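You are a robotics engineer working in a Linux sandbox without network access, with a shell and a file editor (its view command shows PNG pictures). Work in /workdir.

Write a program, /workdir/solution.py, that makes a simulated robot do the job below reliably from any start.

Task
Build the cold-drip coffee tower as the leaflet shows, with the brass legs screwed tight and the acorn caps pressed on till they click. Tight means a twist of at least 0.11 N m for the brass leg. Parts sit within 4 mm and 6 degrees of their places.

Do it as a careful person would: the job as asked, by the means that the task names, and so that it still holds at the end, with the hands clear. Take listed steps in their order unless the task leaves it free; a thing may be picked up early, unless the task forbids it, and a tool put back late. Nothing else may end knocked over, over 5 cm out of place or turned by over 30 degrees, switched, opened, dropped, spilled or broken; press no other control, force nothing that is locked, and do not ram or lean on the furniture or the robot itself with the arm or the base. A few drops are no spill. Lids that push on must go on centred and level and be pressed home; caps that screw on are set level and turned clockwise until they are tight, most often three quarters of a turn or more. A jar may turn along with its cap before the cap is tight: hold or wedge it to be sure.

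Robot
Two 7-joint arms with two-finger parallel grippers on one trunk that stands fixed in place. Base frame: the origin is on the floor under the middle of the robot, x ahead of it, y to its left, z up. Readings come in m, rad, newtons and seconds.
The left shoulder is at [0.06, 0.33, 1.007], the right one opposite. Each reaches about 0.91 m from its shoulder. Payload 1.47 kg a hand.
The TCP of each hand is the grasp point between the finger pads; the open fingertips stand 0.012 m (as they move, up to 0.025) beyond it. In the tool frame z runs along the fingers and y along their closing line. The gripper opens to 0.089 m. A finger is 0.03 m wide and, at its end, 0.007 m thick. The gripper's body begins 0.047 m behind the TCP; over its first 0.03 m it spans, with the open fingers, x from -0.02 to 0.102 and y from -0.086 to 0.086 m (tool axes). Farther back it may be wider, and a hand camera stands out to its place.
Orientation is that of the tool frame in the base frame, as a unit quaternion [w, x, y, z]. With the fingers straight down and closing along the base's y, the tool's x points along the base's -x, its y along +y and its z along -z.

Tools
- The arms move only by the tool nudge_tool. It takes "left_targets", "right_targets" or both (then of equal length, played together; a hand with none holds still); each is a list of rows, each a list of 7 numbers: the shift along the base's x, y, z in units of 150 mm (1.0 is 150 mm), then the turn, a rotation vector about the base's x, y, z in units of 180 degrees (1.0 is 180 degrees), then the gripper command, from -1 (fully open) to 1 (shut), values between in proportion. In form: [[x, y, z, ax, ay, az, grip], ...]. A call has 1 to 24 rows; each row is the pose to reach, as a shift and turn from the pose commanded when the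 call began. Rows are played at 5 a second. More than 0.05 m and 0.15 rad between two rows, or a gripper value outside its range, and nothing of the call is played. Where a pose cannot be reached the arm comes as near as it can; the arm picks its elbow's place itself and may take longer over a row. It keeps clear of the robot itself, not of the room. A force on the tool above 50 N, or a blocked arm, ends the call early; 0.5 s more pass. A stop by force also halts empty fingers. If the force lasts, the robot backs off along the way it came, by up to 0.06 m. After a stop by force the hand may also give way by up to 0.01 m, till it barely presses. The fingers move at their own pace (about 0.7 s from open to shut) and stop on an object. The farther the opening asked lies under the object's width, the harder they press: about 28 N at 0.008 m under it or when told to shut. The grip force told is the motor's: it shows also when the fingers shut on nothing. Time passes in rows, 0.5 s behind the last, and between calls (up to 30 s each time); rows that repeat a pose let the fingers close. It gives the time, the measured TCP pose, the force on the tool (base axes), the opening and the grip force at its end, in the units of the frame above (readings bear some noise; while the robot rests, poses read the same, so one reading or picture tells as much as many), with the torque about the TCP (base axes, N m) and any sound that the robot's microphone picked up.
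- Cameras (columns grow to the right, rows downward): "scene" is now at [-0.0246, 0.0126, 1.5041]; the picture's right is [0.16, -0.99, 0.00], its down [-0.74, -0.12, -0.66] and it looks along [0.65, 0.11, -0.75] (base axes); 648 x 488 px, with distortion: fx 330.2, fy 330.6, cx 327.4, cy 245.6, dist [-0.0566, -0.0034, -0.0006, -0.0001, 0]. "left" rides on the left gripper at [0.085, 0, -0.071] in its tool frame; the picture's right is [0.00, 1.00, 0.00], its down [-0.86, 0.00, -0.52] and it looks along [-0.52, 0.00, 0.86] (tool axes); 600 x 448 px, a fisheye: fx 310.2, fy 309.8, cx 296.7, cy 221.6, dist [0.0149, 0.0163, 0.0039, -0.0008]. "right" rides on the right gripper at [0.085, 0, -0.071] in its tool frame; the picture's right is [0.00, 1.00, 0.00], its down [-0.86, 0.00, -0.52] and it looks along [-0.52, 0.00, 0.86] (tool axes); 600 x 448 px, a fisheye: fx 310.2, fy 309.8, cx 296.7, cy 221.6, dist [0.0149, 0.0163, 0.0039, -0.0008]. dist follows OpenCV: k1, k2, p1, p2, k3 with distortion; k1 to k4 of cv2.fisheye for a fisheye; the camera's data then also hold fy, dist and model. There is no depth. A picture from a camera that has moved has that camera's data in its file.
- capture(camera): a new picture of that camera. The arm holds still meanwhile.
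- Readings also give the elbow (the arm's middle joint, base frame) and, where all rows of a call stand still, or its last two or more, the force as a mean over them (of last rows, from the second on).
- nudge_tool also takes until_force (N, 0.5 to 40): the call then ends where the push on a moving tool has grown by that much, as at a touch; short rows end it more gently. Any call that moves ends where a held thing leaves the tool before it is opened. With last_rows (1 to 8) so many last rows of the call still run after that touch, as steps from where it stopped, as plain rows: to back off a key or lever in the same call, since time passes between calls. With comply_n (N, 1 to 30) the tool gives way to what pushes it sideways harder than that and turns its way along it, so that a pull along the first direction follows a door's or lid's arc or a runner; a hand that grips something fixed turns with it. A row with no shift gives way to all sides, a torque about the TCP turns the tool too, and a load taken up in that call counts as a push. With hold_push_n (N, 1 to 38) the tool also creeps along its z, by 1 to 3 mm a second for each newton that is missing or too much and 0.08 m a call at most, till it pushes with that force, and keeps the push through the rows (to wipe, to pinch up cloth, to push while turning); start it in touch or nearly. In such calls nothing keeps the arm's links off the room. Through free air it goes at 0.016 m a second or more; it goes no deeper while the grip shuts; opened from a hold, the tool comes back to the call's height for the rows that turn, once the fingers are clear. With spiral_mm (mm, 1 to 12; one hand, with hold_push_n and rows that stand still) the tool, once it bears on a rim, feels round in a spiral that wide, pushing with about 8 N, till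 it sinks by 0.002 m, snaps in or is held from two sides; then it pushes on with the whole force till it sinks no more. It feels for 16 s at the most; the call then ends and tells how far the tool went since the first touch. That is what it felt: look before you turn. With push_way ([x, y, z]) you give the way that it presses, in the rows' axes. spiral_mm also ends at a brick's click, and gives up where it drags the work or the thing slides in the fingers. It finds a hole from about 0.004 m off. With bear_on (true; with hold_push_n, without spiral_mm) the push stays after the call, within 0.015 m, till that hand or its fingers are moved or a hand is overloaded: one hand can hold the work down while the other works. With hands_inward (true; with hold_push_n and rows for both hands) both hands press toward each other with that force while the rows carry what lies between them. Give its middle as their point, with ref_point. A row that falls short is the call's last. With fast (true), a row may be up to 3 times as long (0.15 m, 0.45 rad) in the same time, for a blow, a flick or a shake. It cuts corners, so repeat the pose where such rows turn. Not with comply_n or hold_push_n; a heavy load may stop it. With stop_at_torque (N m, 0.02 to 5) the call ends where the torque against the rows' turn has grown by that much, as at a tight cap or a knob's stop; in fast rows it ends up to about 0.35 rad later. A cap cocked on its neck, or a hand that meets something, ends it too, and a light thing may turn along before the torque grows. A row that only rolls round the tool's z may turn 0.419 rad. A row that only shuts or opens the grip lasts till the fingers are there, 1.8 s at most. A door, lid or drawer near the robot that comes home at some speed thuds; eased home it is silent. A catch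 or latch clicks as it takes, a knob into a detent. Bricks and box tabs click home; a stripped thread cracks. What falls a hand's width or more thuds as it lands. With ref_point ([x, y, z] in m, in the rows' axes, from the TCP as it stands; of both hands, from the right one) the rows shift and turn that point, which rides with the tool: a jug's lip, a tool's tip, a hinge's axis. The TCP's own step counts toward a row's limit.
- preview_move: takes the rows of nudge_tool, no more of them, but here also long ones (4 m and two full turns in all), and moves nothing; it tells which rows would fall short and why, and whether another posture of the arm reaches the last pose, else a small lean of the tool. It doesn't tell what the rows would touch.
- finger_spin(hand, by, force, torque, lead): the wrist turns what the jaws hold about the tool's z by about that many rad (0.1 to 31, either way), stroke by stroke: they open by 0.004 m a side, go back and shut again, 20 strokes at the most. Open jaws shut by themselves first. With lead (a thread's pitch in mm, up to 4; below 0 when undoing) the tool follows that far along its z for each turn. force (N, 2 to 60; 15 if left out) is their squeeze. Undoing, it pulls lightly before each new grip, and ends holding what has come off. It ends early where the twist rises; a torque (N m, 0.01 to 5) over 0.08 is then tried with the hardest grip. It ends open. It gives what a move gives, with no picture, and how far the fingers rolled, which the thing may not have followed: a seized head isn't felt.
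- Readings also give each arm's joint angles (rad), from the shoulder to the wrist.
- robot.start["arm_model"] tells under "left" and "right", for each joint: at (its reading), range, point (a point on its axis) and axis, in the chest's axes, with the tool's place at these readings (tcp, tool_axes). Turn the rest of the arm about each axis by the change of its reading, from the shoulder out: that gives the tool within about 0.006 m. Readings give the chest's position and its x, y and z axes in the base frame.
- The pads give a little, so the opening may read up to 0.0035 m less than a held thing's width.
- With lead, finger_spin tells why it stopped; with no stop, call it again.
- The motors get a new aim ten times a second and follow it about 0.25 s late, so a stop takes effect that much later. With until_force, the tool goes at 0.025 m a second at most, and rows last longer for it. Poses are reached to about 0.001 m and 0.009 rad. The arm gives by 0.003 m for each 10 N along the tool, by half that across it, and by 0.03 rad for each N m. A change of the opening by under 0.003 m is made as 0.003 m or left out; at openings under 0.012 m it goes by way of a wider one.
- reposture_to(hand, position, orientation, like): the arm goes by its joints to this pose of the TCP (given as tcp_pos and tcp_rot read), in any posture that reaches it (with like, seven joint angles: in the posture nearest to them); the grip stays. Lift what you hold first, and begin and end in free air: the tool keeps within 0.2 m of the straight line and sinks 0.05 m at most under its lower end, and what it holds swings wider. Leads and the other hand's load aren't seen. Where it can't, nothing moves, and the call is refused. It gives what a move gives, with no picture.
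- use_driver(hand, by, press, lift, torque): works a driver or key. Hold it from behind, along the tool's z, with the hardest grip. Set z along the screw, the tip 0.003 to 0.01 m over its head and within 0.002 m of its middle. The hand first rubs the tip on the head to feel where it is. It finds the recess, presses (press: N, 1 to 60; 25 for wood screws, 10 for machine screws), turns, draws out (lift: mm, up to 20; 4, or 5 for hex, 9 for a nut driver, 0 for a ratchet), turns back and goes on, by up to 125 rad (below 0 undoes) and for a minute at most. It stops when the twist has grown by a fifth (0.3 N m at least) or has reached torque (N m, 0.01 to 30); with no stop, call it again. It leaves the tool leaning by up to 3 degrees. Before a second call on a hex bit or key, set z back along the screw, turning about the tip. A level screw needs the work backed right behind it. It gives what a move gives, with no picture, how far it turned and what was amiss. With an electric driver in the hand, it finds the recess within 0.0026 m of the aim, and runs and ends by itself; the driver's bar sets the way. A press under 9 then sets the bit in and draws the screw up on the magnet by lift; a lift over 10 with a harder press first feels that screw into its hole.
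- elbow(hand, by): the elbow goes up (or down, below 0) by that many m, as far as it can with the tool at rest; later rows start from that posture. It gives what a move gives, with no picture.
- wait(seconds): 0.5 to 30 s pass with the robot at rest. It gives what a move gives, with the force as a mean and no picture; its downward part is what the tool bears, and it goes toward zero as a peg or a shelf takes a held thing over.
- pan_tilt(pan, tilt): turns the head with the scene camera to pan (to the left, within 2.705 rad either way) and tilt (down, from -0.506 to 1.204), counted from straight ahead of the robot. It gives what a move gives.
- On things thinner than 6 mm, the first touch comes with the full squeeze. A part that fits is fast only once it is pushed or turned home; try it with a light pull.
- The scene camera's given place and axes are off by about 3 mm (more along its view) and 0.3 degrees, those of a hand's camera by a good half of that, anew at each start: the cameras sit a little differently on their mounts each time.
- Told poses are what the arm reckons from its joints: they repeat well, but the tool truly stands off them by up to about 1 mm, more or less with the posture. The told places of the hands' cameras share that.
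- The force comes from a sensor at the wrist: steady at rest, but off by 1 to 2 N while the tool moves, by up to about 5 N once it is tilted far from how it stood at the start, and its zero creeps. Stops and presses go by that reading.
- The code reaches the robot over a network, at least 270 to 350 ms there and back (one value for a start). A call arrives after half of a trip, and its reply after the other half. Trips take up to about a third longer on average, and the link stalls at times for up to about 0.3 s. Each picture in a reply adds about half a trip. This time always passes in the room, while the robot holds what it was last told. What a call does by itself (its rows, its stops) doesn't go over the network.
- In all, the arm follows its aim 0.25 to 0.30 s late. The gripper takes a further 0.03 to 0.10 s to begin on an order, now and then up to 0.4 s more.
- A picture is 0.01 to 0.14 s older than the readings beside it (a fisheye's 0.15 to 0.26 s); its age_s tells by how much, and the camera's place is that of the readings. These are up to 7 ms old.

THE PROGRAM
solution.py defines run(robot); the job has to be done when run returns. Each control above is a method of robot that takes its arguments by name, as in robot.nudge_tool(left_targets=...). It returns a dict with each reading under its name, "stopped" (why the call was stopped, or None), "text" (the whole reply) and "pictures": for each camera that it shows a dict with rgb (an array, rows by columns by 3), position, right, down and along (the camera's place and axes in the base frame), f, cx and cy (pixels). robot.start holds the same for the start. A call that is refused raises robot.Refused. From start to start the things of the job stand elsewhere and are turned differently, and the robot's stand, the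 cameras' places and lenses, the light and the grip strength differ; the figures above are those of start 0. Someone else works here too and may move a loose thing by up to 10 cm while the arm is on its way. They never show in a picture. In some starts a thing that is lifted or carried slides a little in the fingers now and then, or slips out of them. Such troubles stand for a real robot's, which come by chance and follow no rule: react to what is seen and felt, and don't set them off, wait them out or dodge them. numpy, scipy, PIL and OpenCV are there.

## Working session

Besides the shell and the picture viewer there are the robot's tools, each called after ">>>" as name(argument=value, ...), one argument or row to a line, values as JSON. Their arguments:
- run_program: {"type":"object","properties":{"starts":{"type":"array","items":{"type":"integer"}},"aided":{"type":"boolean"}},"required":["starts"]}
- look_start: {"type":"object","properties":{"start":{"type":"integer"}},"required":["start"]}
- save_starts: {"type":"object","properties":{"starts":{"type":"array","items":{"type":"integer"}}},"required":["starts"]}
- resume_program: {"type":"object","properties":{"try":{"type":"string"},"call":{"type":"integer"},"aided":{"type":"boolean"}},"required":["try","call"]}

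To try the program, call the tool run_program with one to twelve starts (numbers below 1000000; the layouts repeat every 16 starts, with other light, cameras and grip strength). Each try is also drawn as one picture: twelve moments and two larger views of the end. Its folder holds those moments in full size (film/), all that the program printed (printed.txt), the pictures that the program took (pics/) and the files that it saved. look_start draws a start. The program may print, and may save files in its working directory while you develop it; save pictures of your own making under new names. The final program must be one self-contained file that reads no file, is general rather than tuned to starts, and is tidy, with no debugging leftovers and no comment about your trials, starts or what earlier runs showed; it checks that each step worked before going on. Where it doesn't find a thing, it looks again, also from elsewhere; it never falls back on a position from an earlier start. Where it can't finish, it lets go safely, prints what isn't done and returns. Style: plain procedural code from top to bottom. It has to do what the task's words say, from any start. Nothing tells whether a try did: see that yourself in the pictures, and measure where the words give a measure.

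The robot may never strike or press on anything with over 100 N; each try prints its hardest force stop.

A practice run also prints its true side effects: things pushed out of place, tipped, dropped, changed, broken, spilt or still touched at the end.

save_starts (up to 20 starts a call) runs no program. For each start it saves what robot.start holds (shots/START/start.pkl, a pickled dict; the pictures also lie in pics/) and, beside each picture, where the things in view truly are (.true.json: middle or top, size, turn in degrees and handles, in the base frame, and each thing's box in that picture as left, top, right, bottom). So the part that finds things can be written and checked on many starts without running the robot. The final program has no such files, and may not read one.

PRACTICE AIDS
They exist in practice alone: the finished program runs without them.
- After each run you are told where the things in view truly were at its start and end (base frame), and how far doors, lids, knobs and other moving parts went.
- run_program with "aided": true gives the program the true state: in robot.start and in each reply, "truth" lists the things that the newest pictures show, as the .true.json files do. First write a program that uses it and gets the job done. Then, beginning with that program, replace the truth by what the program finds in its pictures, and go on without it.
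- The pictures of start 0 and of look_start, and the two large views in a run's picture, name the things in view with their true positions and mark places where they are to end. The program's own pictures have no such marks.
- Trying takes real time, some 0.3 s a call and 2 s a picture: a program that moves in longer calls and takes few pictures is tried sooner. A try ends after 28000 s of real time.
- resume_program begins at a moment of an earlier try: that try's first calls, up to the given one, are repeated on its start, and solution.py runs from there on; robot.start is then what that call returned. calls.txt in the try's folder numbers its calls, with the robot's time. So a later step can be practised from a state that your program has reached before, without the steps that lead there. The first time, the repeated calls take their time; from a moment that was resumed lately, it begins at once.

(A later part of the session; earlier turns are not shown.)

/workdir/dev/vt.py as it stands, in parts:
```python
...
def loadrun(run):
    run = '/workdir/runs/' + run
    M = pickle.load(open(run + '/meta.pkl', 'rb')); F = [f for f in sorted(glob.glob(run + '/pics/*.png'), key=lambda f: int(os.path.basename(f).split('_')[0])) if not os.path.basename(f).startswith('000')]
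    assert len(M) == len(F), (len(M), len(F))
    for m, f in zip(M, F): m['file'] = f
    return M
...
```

```bash
cd /workdir && python3 - <<'E'
import glob, cv2, numpy as np
for r in sorted(glob.glob('runs/048_start1*')):
    ps=sorted(glob.glob(r+'/pics/*.png'))[3:]
    runs=[]
    for p in ps:
        n,c=p.split('/')[-1][:-4].split('_')
        if runs and runs[-1][0]==c[0]: runs[-1][2]+=1
        else: runs.append([c[0],n,1])
    print(r[-3:], ' '.join(f'{c}{k}@{n}' for c,n,k in runs))
tiles=[]
for r in sorted(glob.glob('runs/048_start1*')):
    p=sorted(glob.glob(r+'/film/*.png'))[-1]
    im=cv2.imread(p); h,w=im.shape[:2]
    im=im[int(.25*h):int(.78*h),int(.3*w):int(.65*w)]
    im=cv2.resize(im,(400,460),interpolation=cv2.INTER_CUBIC); cv2.putText(im,r[-3:],(5,20),0,0.6,(0,255,255),2); tiles.append(im)
cv2.imwrite('v/b.png',np.vstack([np.hstack(tiles[i:i+4]) for i in range(0,12,4)]))
ps=sorted(glob.glob('runs/048_start122/pics/*_right.png'))
t=[]
for p in [ps[25],ps[26],ps[53],ps[-12],ps[-7],ps[-1]]:
    im=cv2.imread(p); cv2.putText(im,p.split('/')[-1][:3],(3,25),0,0.9,(0,255,255),2); t.append(im)
cv2.imwrite('v/a.png',np.vstack([np.hstack(t[:3]),np.hstack(t[3:])]))
E
```

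```text
122 s1@008 l12@010 r7@053 l24@074 r6@195 l6@219 r40@242 l6@384 r40@407
123 s1@008 l12@010 r7@054 l26@075 r6@204 l6@228 r40@253 l6@395 r40@420
124 s1@008 l12@010 r7@055 l24@076 r6@196 l6@220 r40@243 l6@384 r40@407
125 s1@008 l12@010 r7@056 l26@076 r6@209 l6@234 r40@258 l6@399 r43@423
126 s1@008 l12@010 r7@056 l24@077 r6@202 l6@227 r40@252 l6@397 r40@422
127 s1@008 l12@010 r7@057 l24@077 r6@203 l6@227 r40@252 l6@393 r40@418
128 s1@008 l12@010 r7@057 l24@077 r6@197 l6@222 r40@247 l6@393 r40@418
129 s1@008 l12@011 r7@055 l28@076 r6@215 l6@239 r40@262 l6@403 r40@426
130 s1@008 l12@010 r7@058 l26@078 r6@208 l6@232 r40@257 l6@398 r40@423
131 s1@008 l12@010 r7@057 l24@077 r6@198 l6@222 r40@245 l6@387 r40@410
132 s1@008 l12@011 r7@056 l26@077 r6@216 l6@241 r40@264 l6@404 r62@428
133 s1@008 l12@010 r7@057 l24@077 r6@200 l6@225 r40@248 l6@389 r40@412
```

View /workdir/v/b.png

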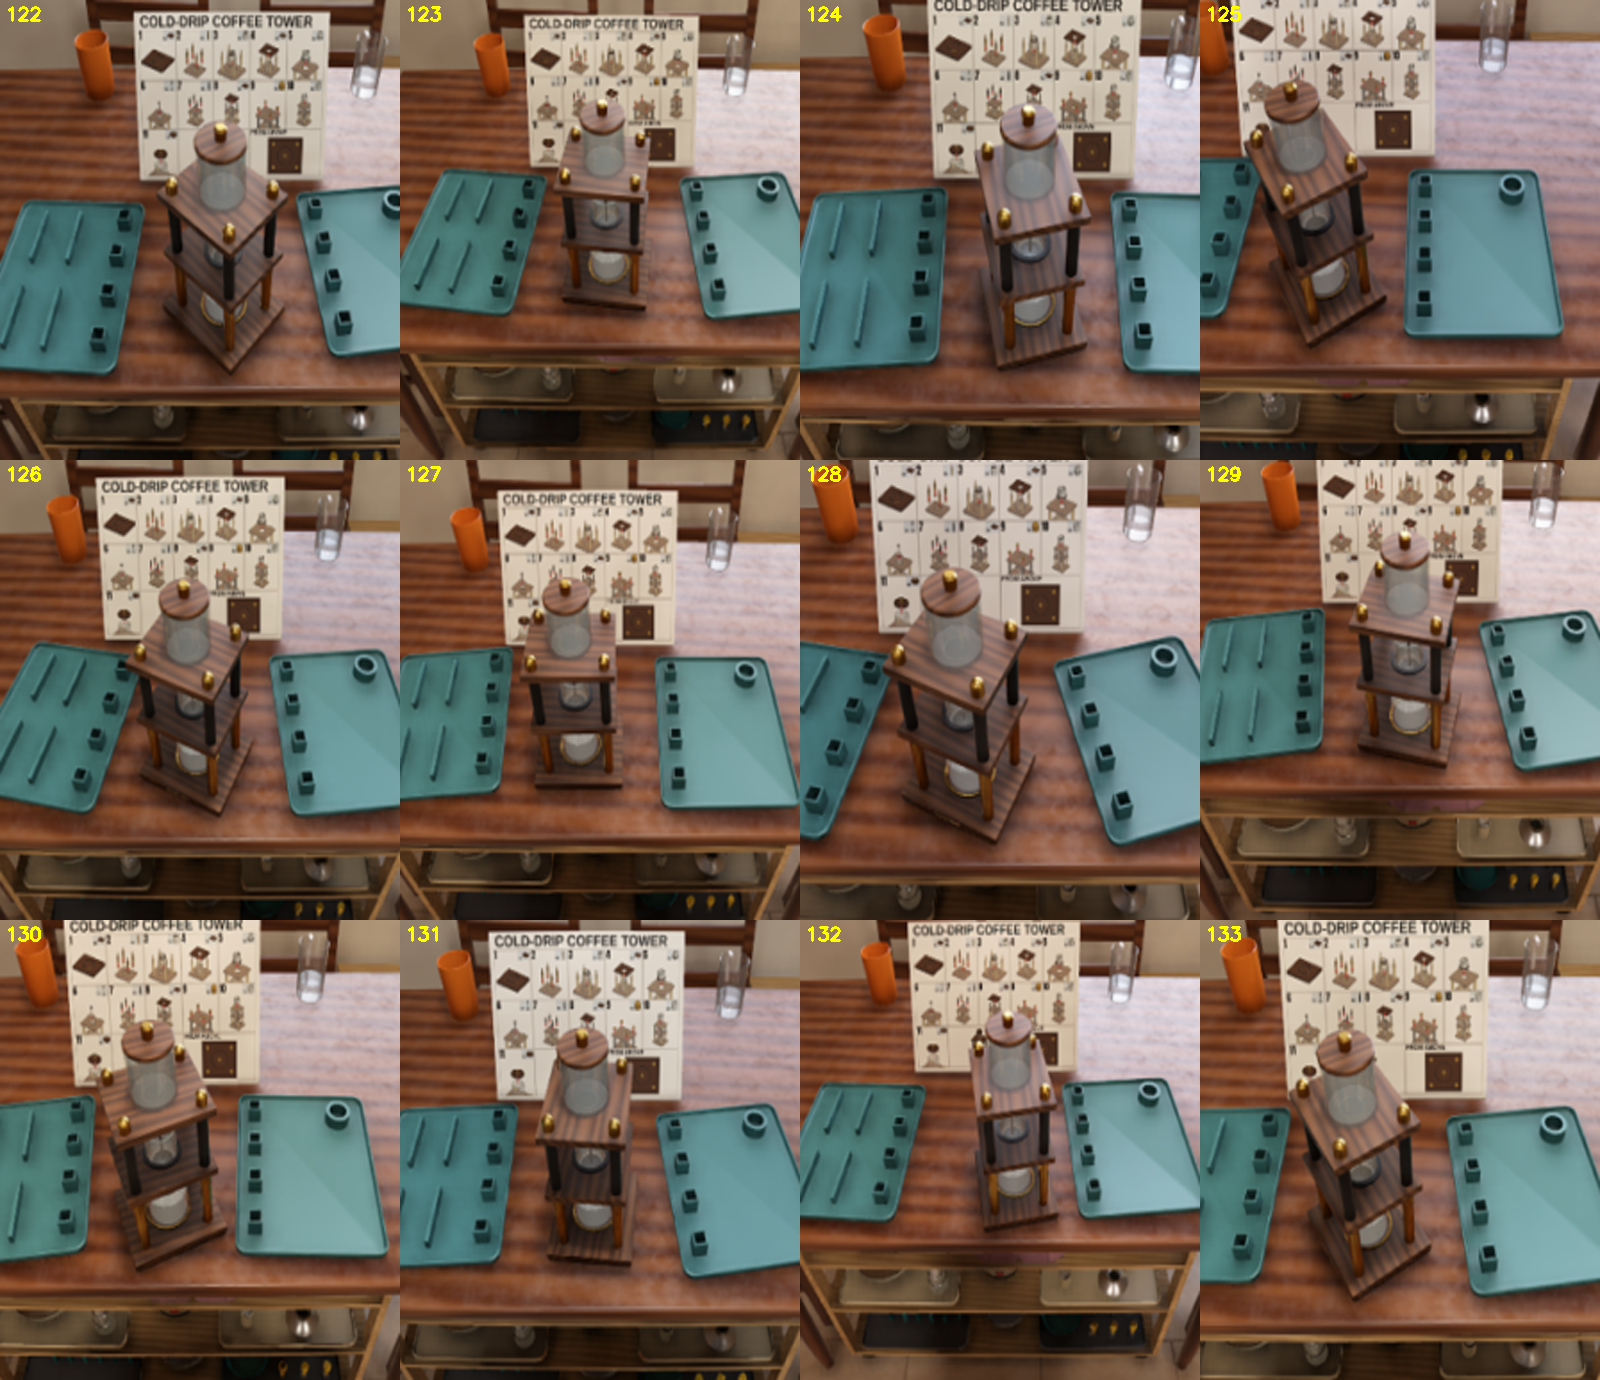

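View /workdir/v/a.png

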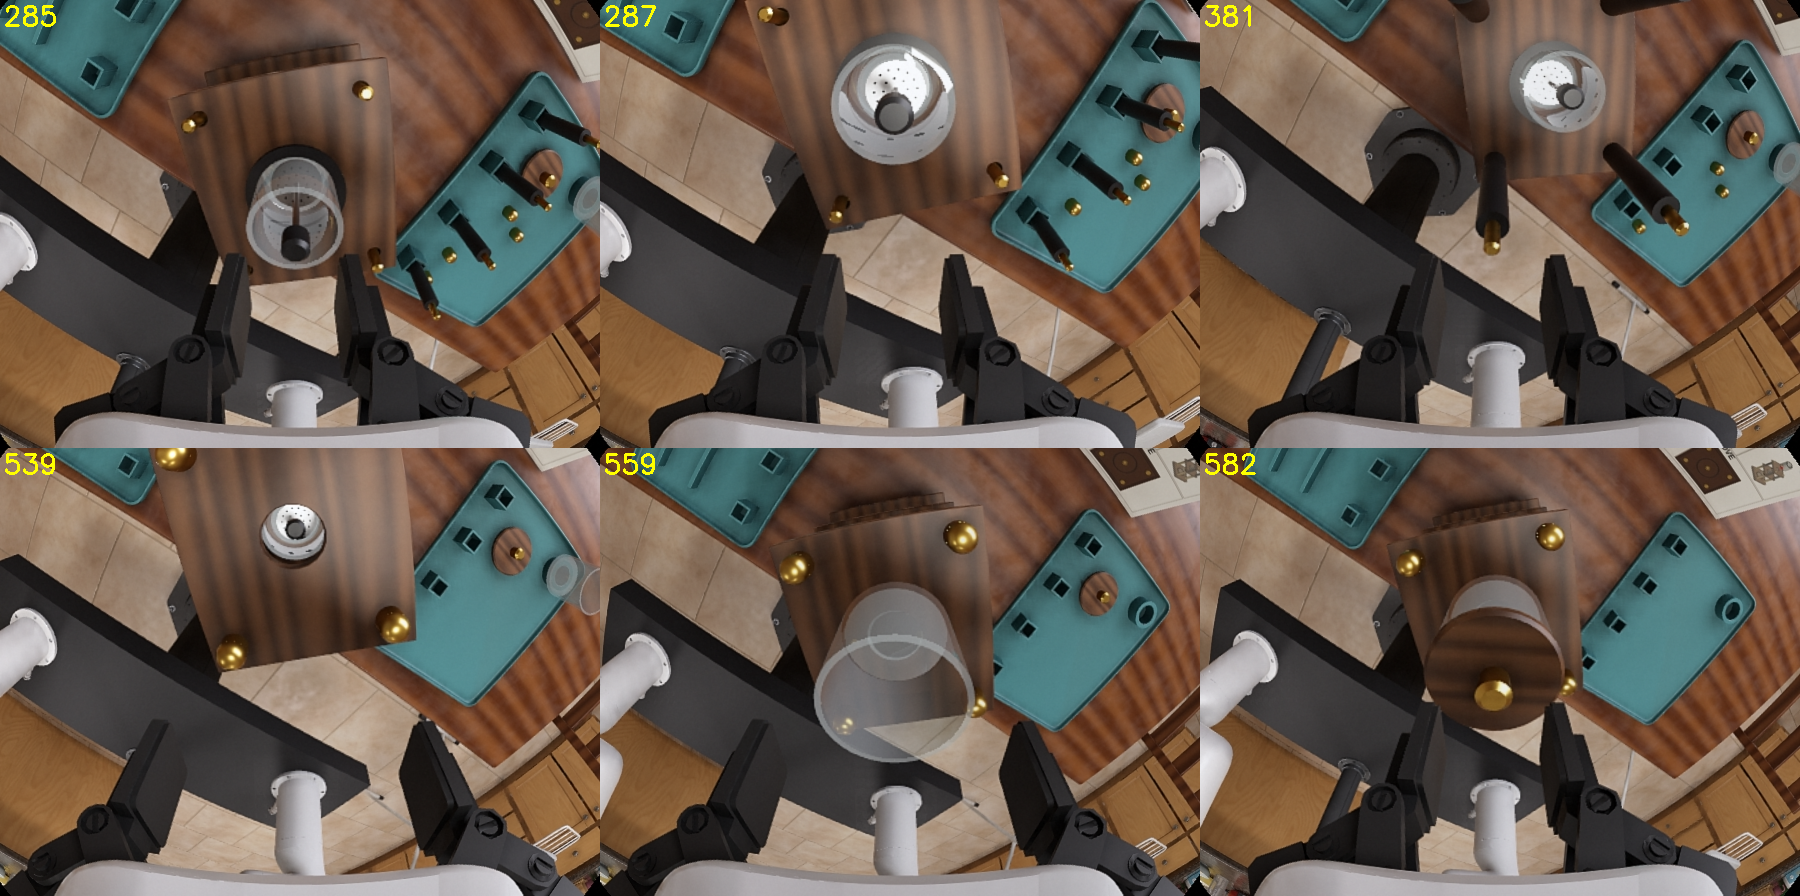

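```bash
cd /workdir && python3 - <<'E'
import glob, cv2, numpy as np
def sheet(r, sl, out, cols=8):
    ps=sorted(glob.glob(f'runs/{r}/pics/*.png'))[sl]
    t=[]
    for p in ps:
        im=cv2.resize(cv2.imread(p),(250,187)); cv2.putText(im,p.split('/')[-1][:3],(3,18),0,0.6,(0,255,255),2); t.append(im)
    while len(t)%cols: t.append(0*t[0])
    cv2.imwrite(out,np.vstack([np.hstack(t[i:i+cols]) for i in range(0,len(t),cols)]))
sheet('048_start125', slice(-43,None),'v/a.png')
sheet('048_start132', slice(-62,None),'v/b.png')
E
cmp solution.py runs/048_start133/solution.py && echo same
```

```text
same
```

View /workdir/v/a.png

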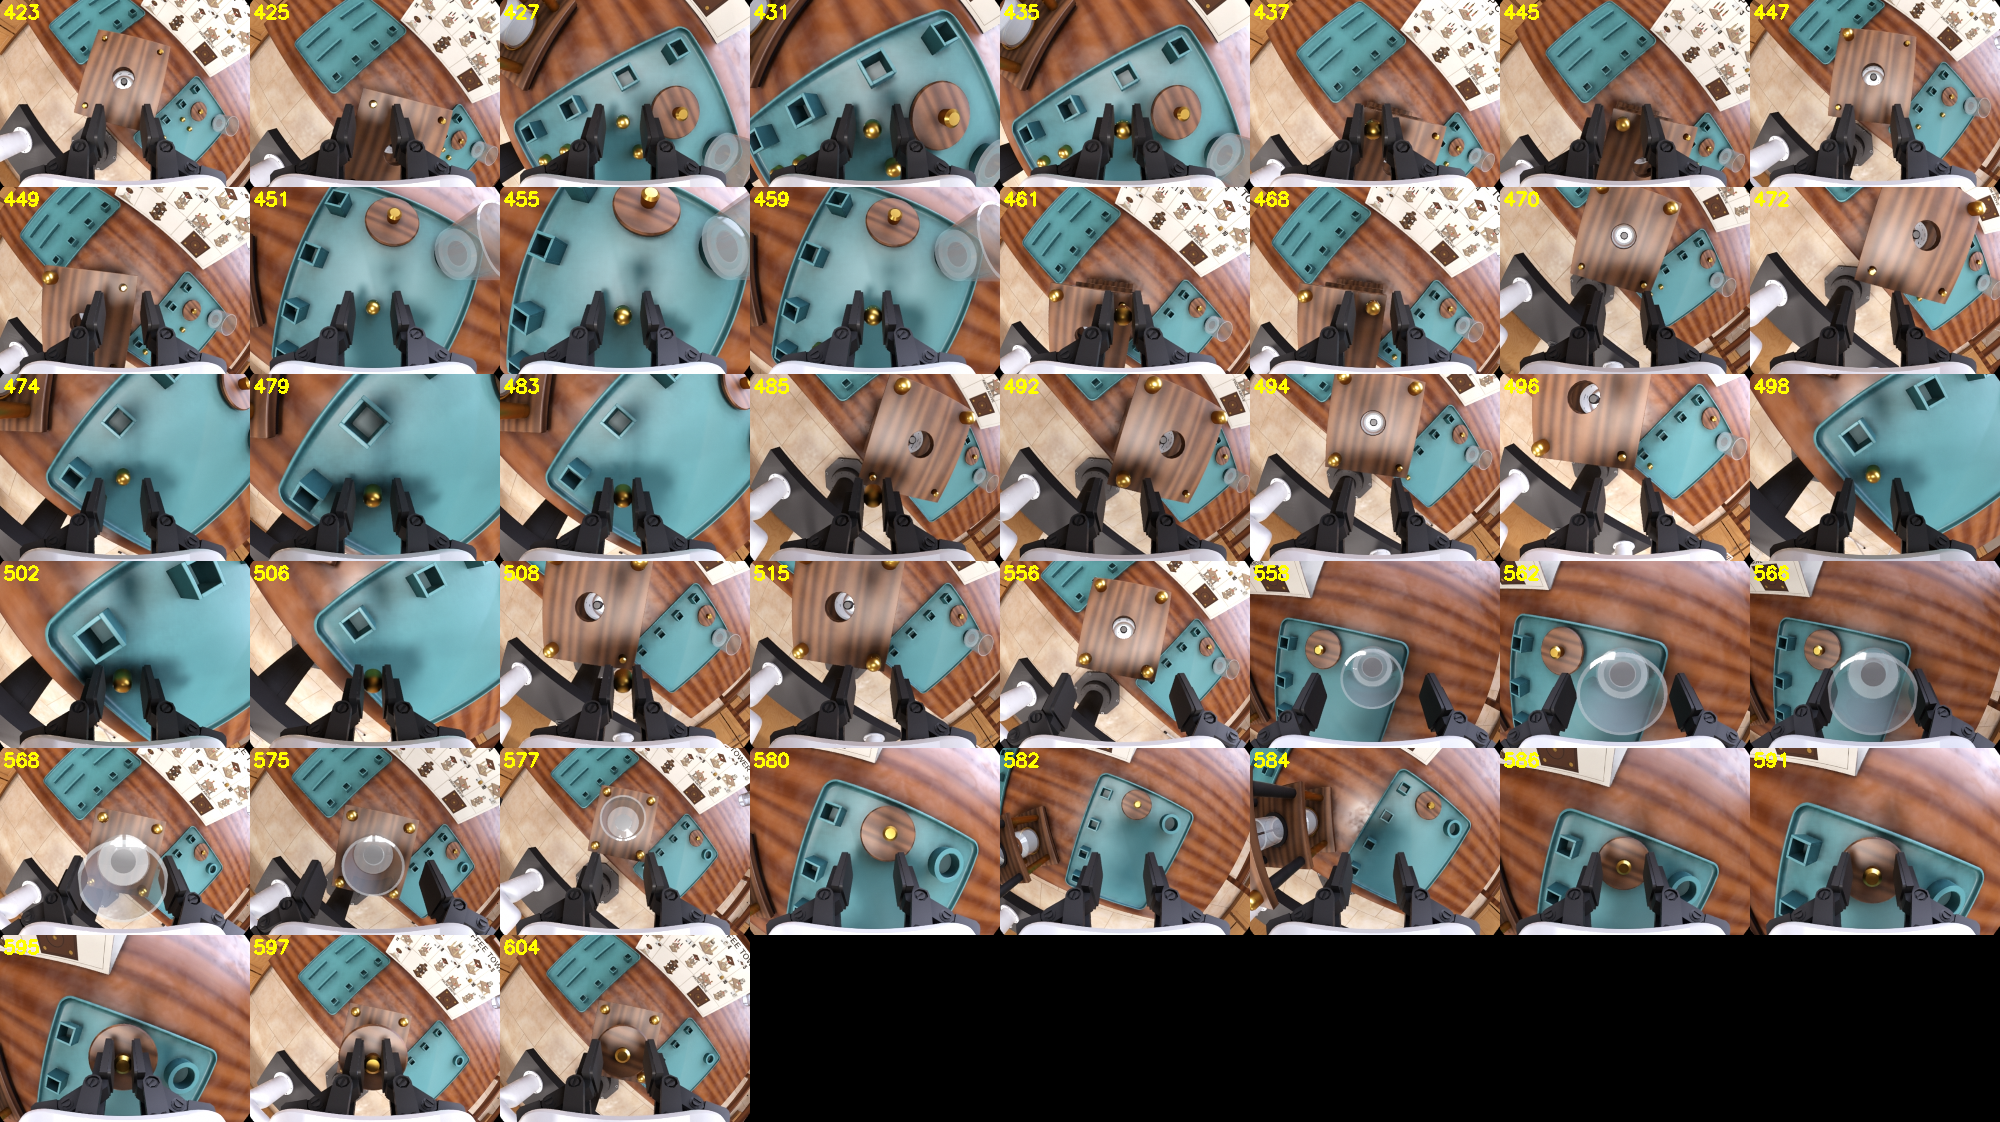

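View /workdir/v/b.png

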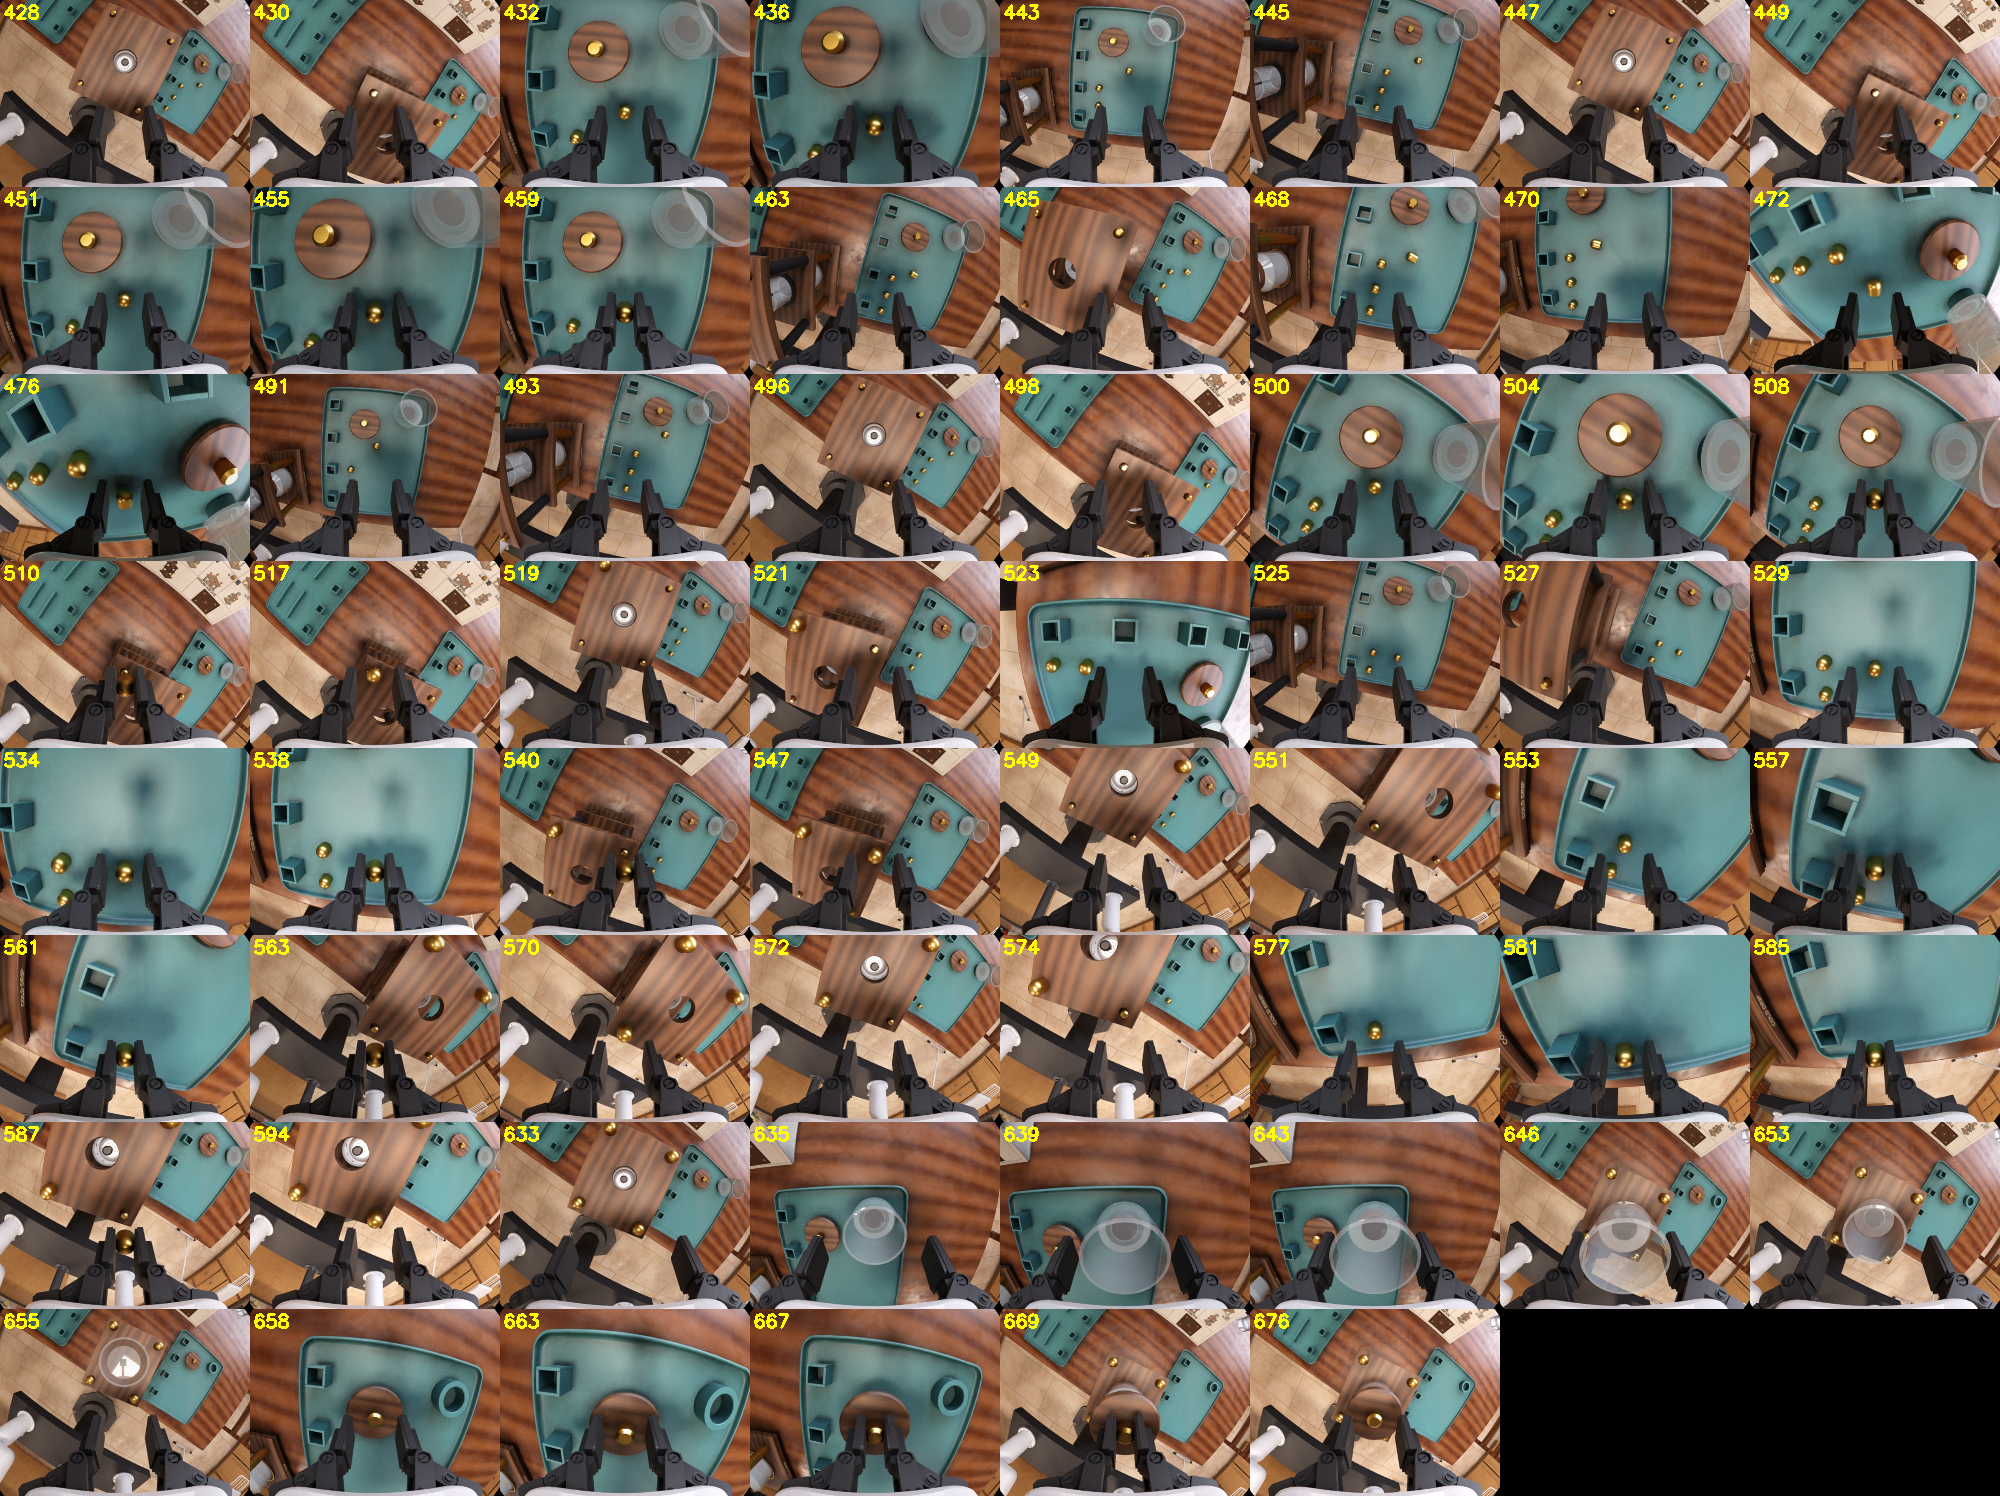

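```bash
cd /workdir; cmp solution.py /tmp/final_v5.py && echo same; python3 -m py_compile solution.py && echo compiles; wc -l solution.py; grep -nE "open\(|pickle|truth|dbg|imwrite|\.save\(" solution.py | head
```

```text
same
compiles
1749 solution.py
```

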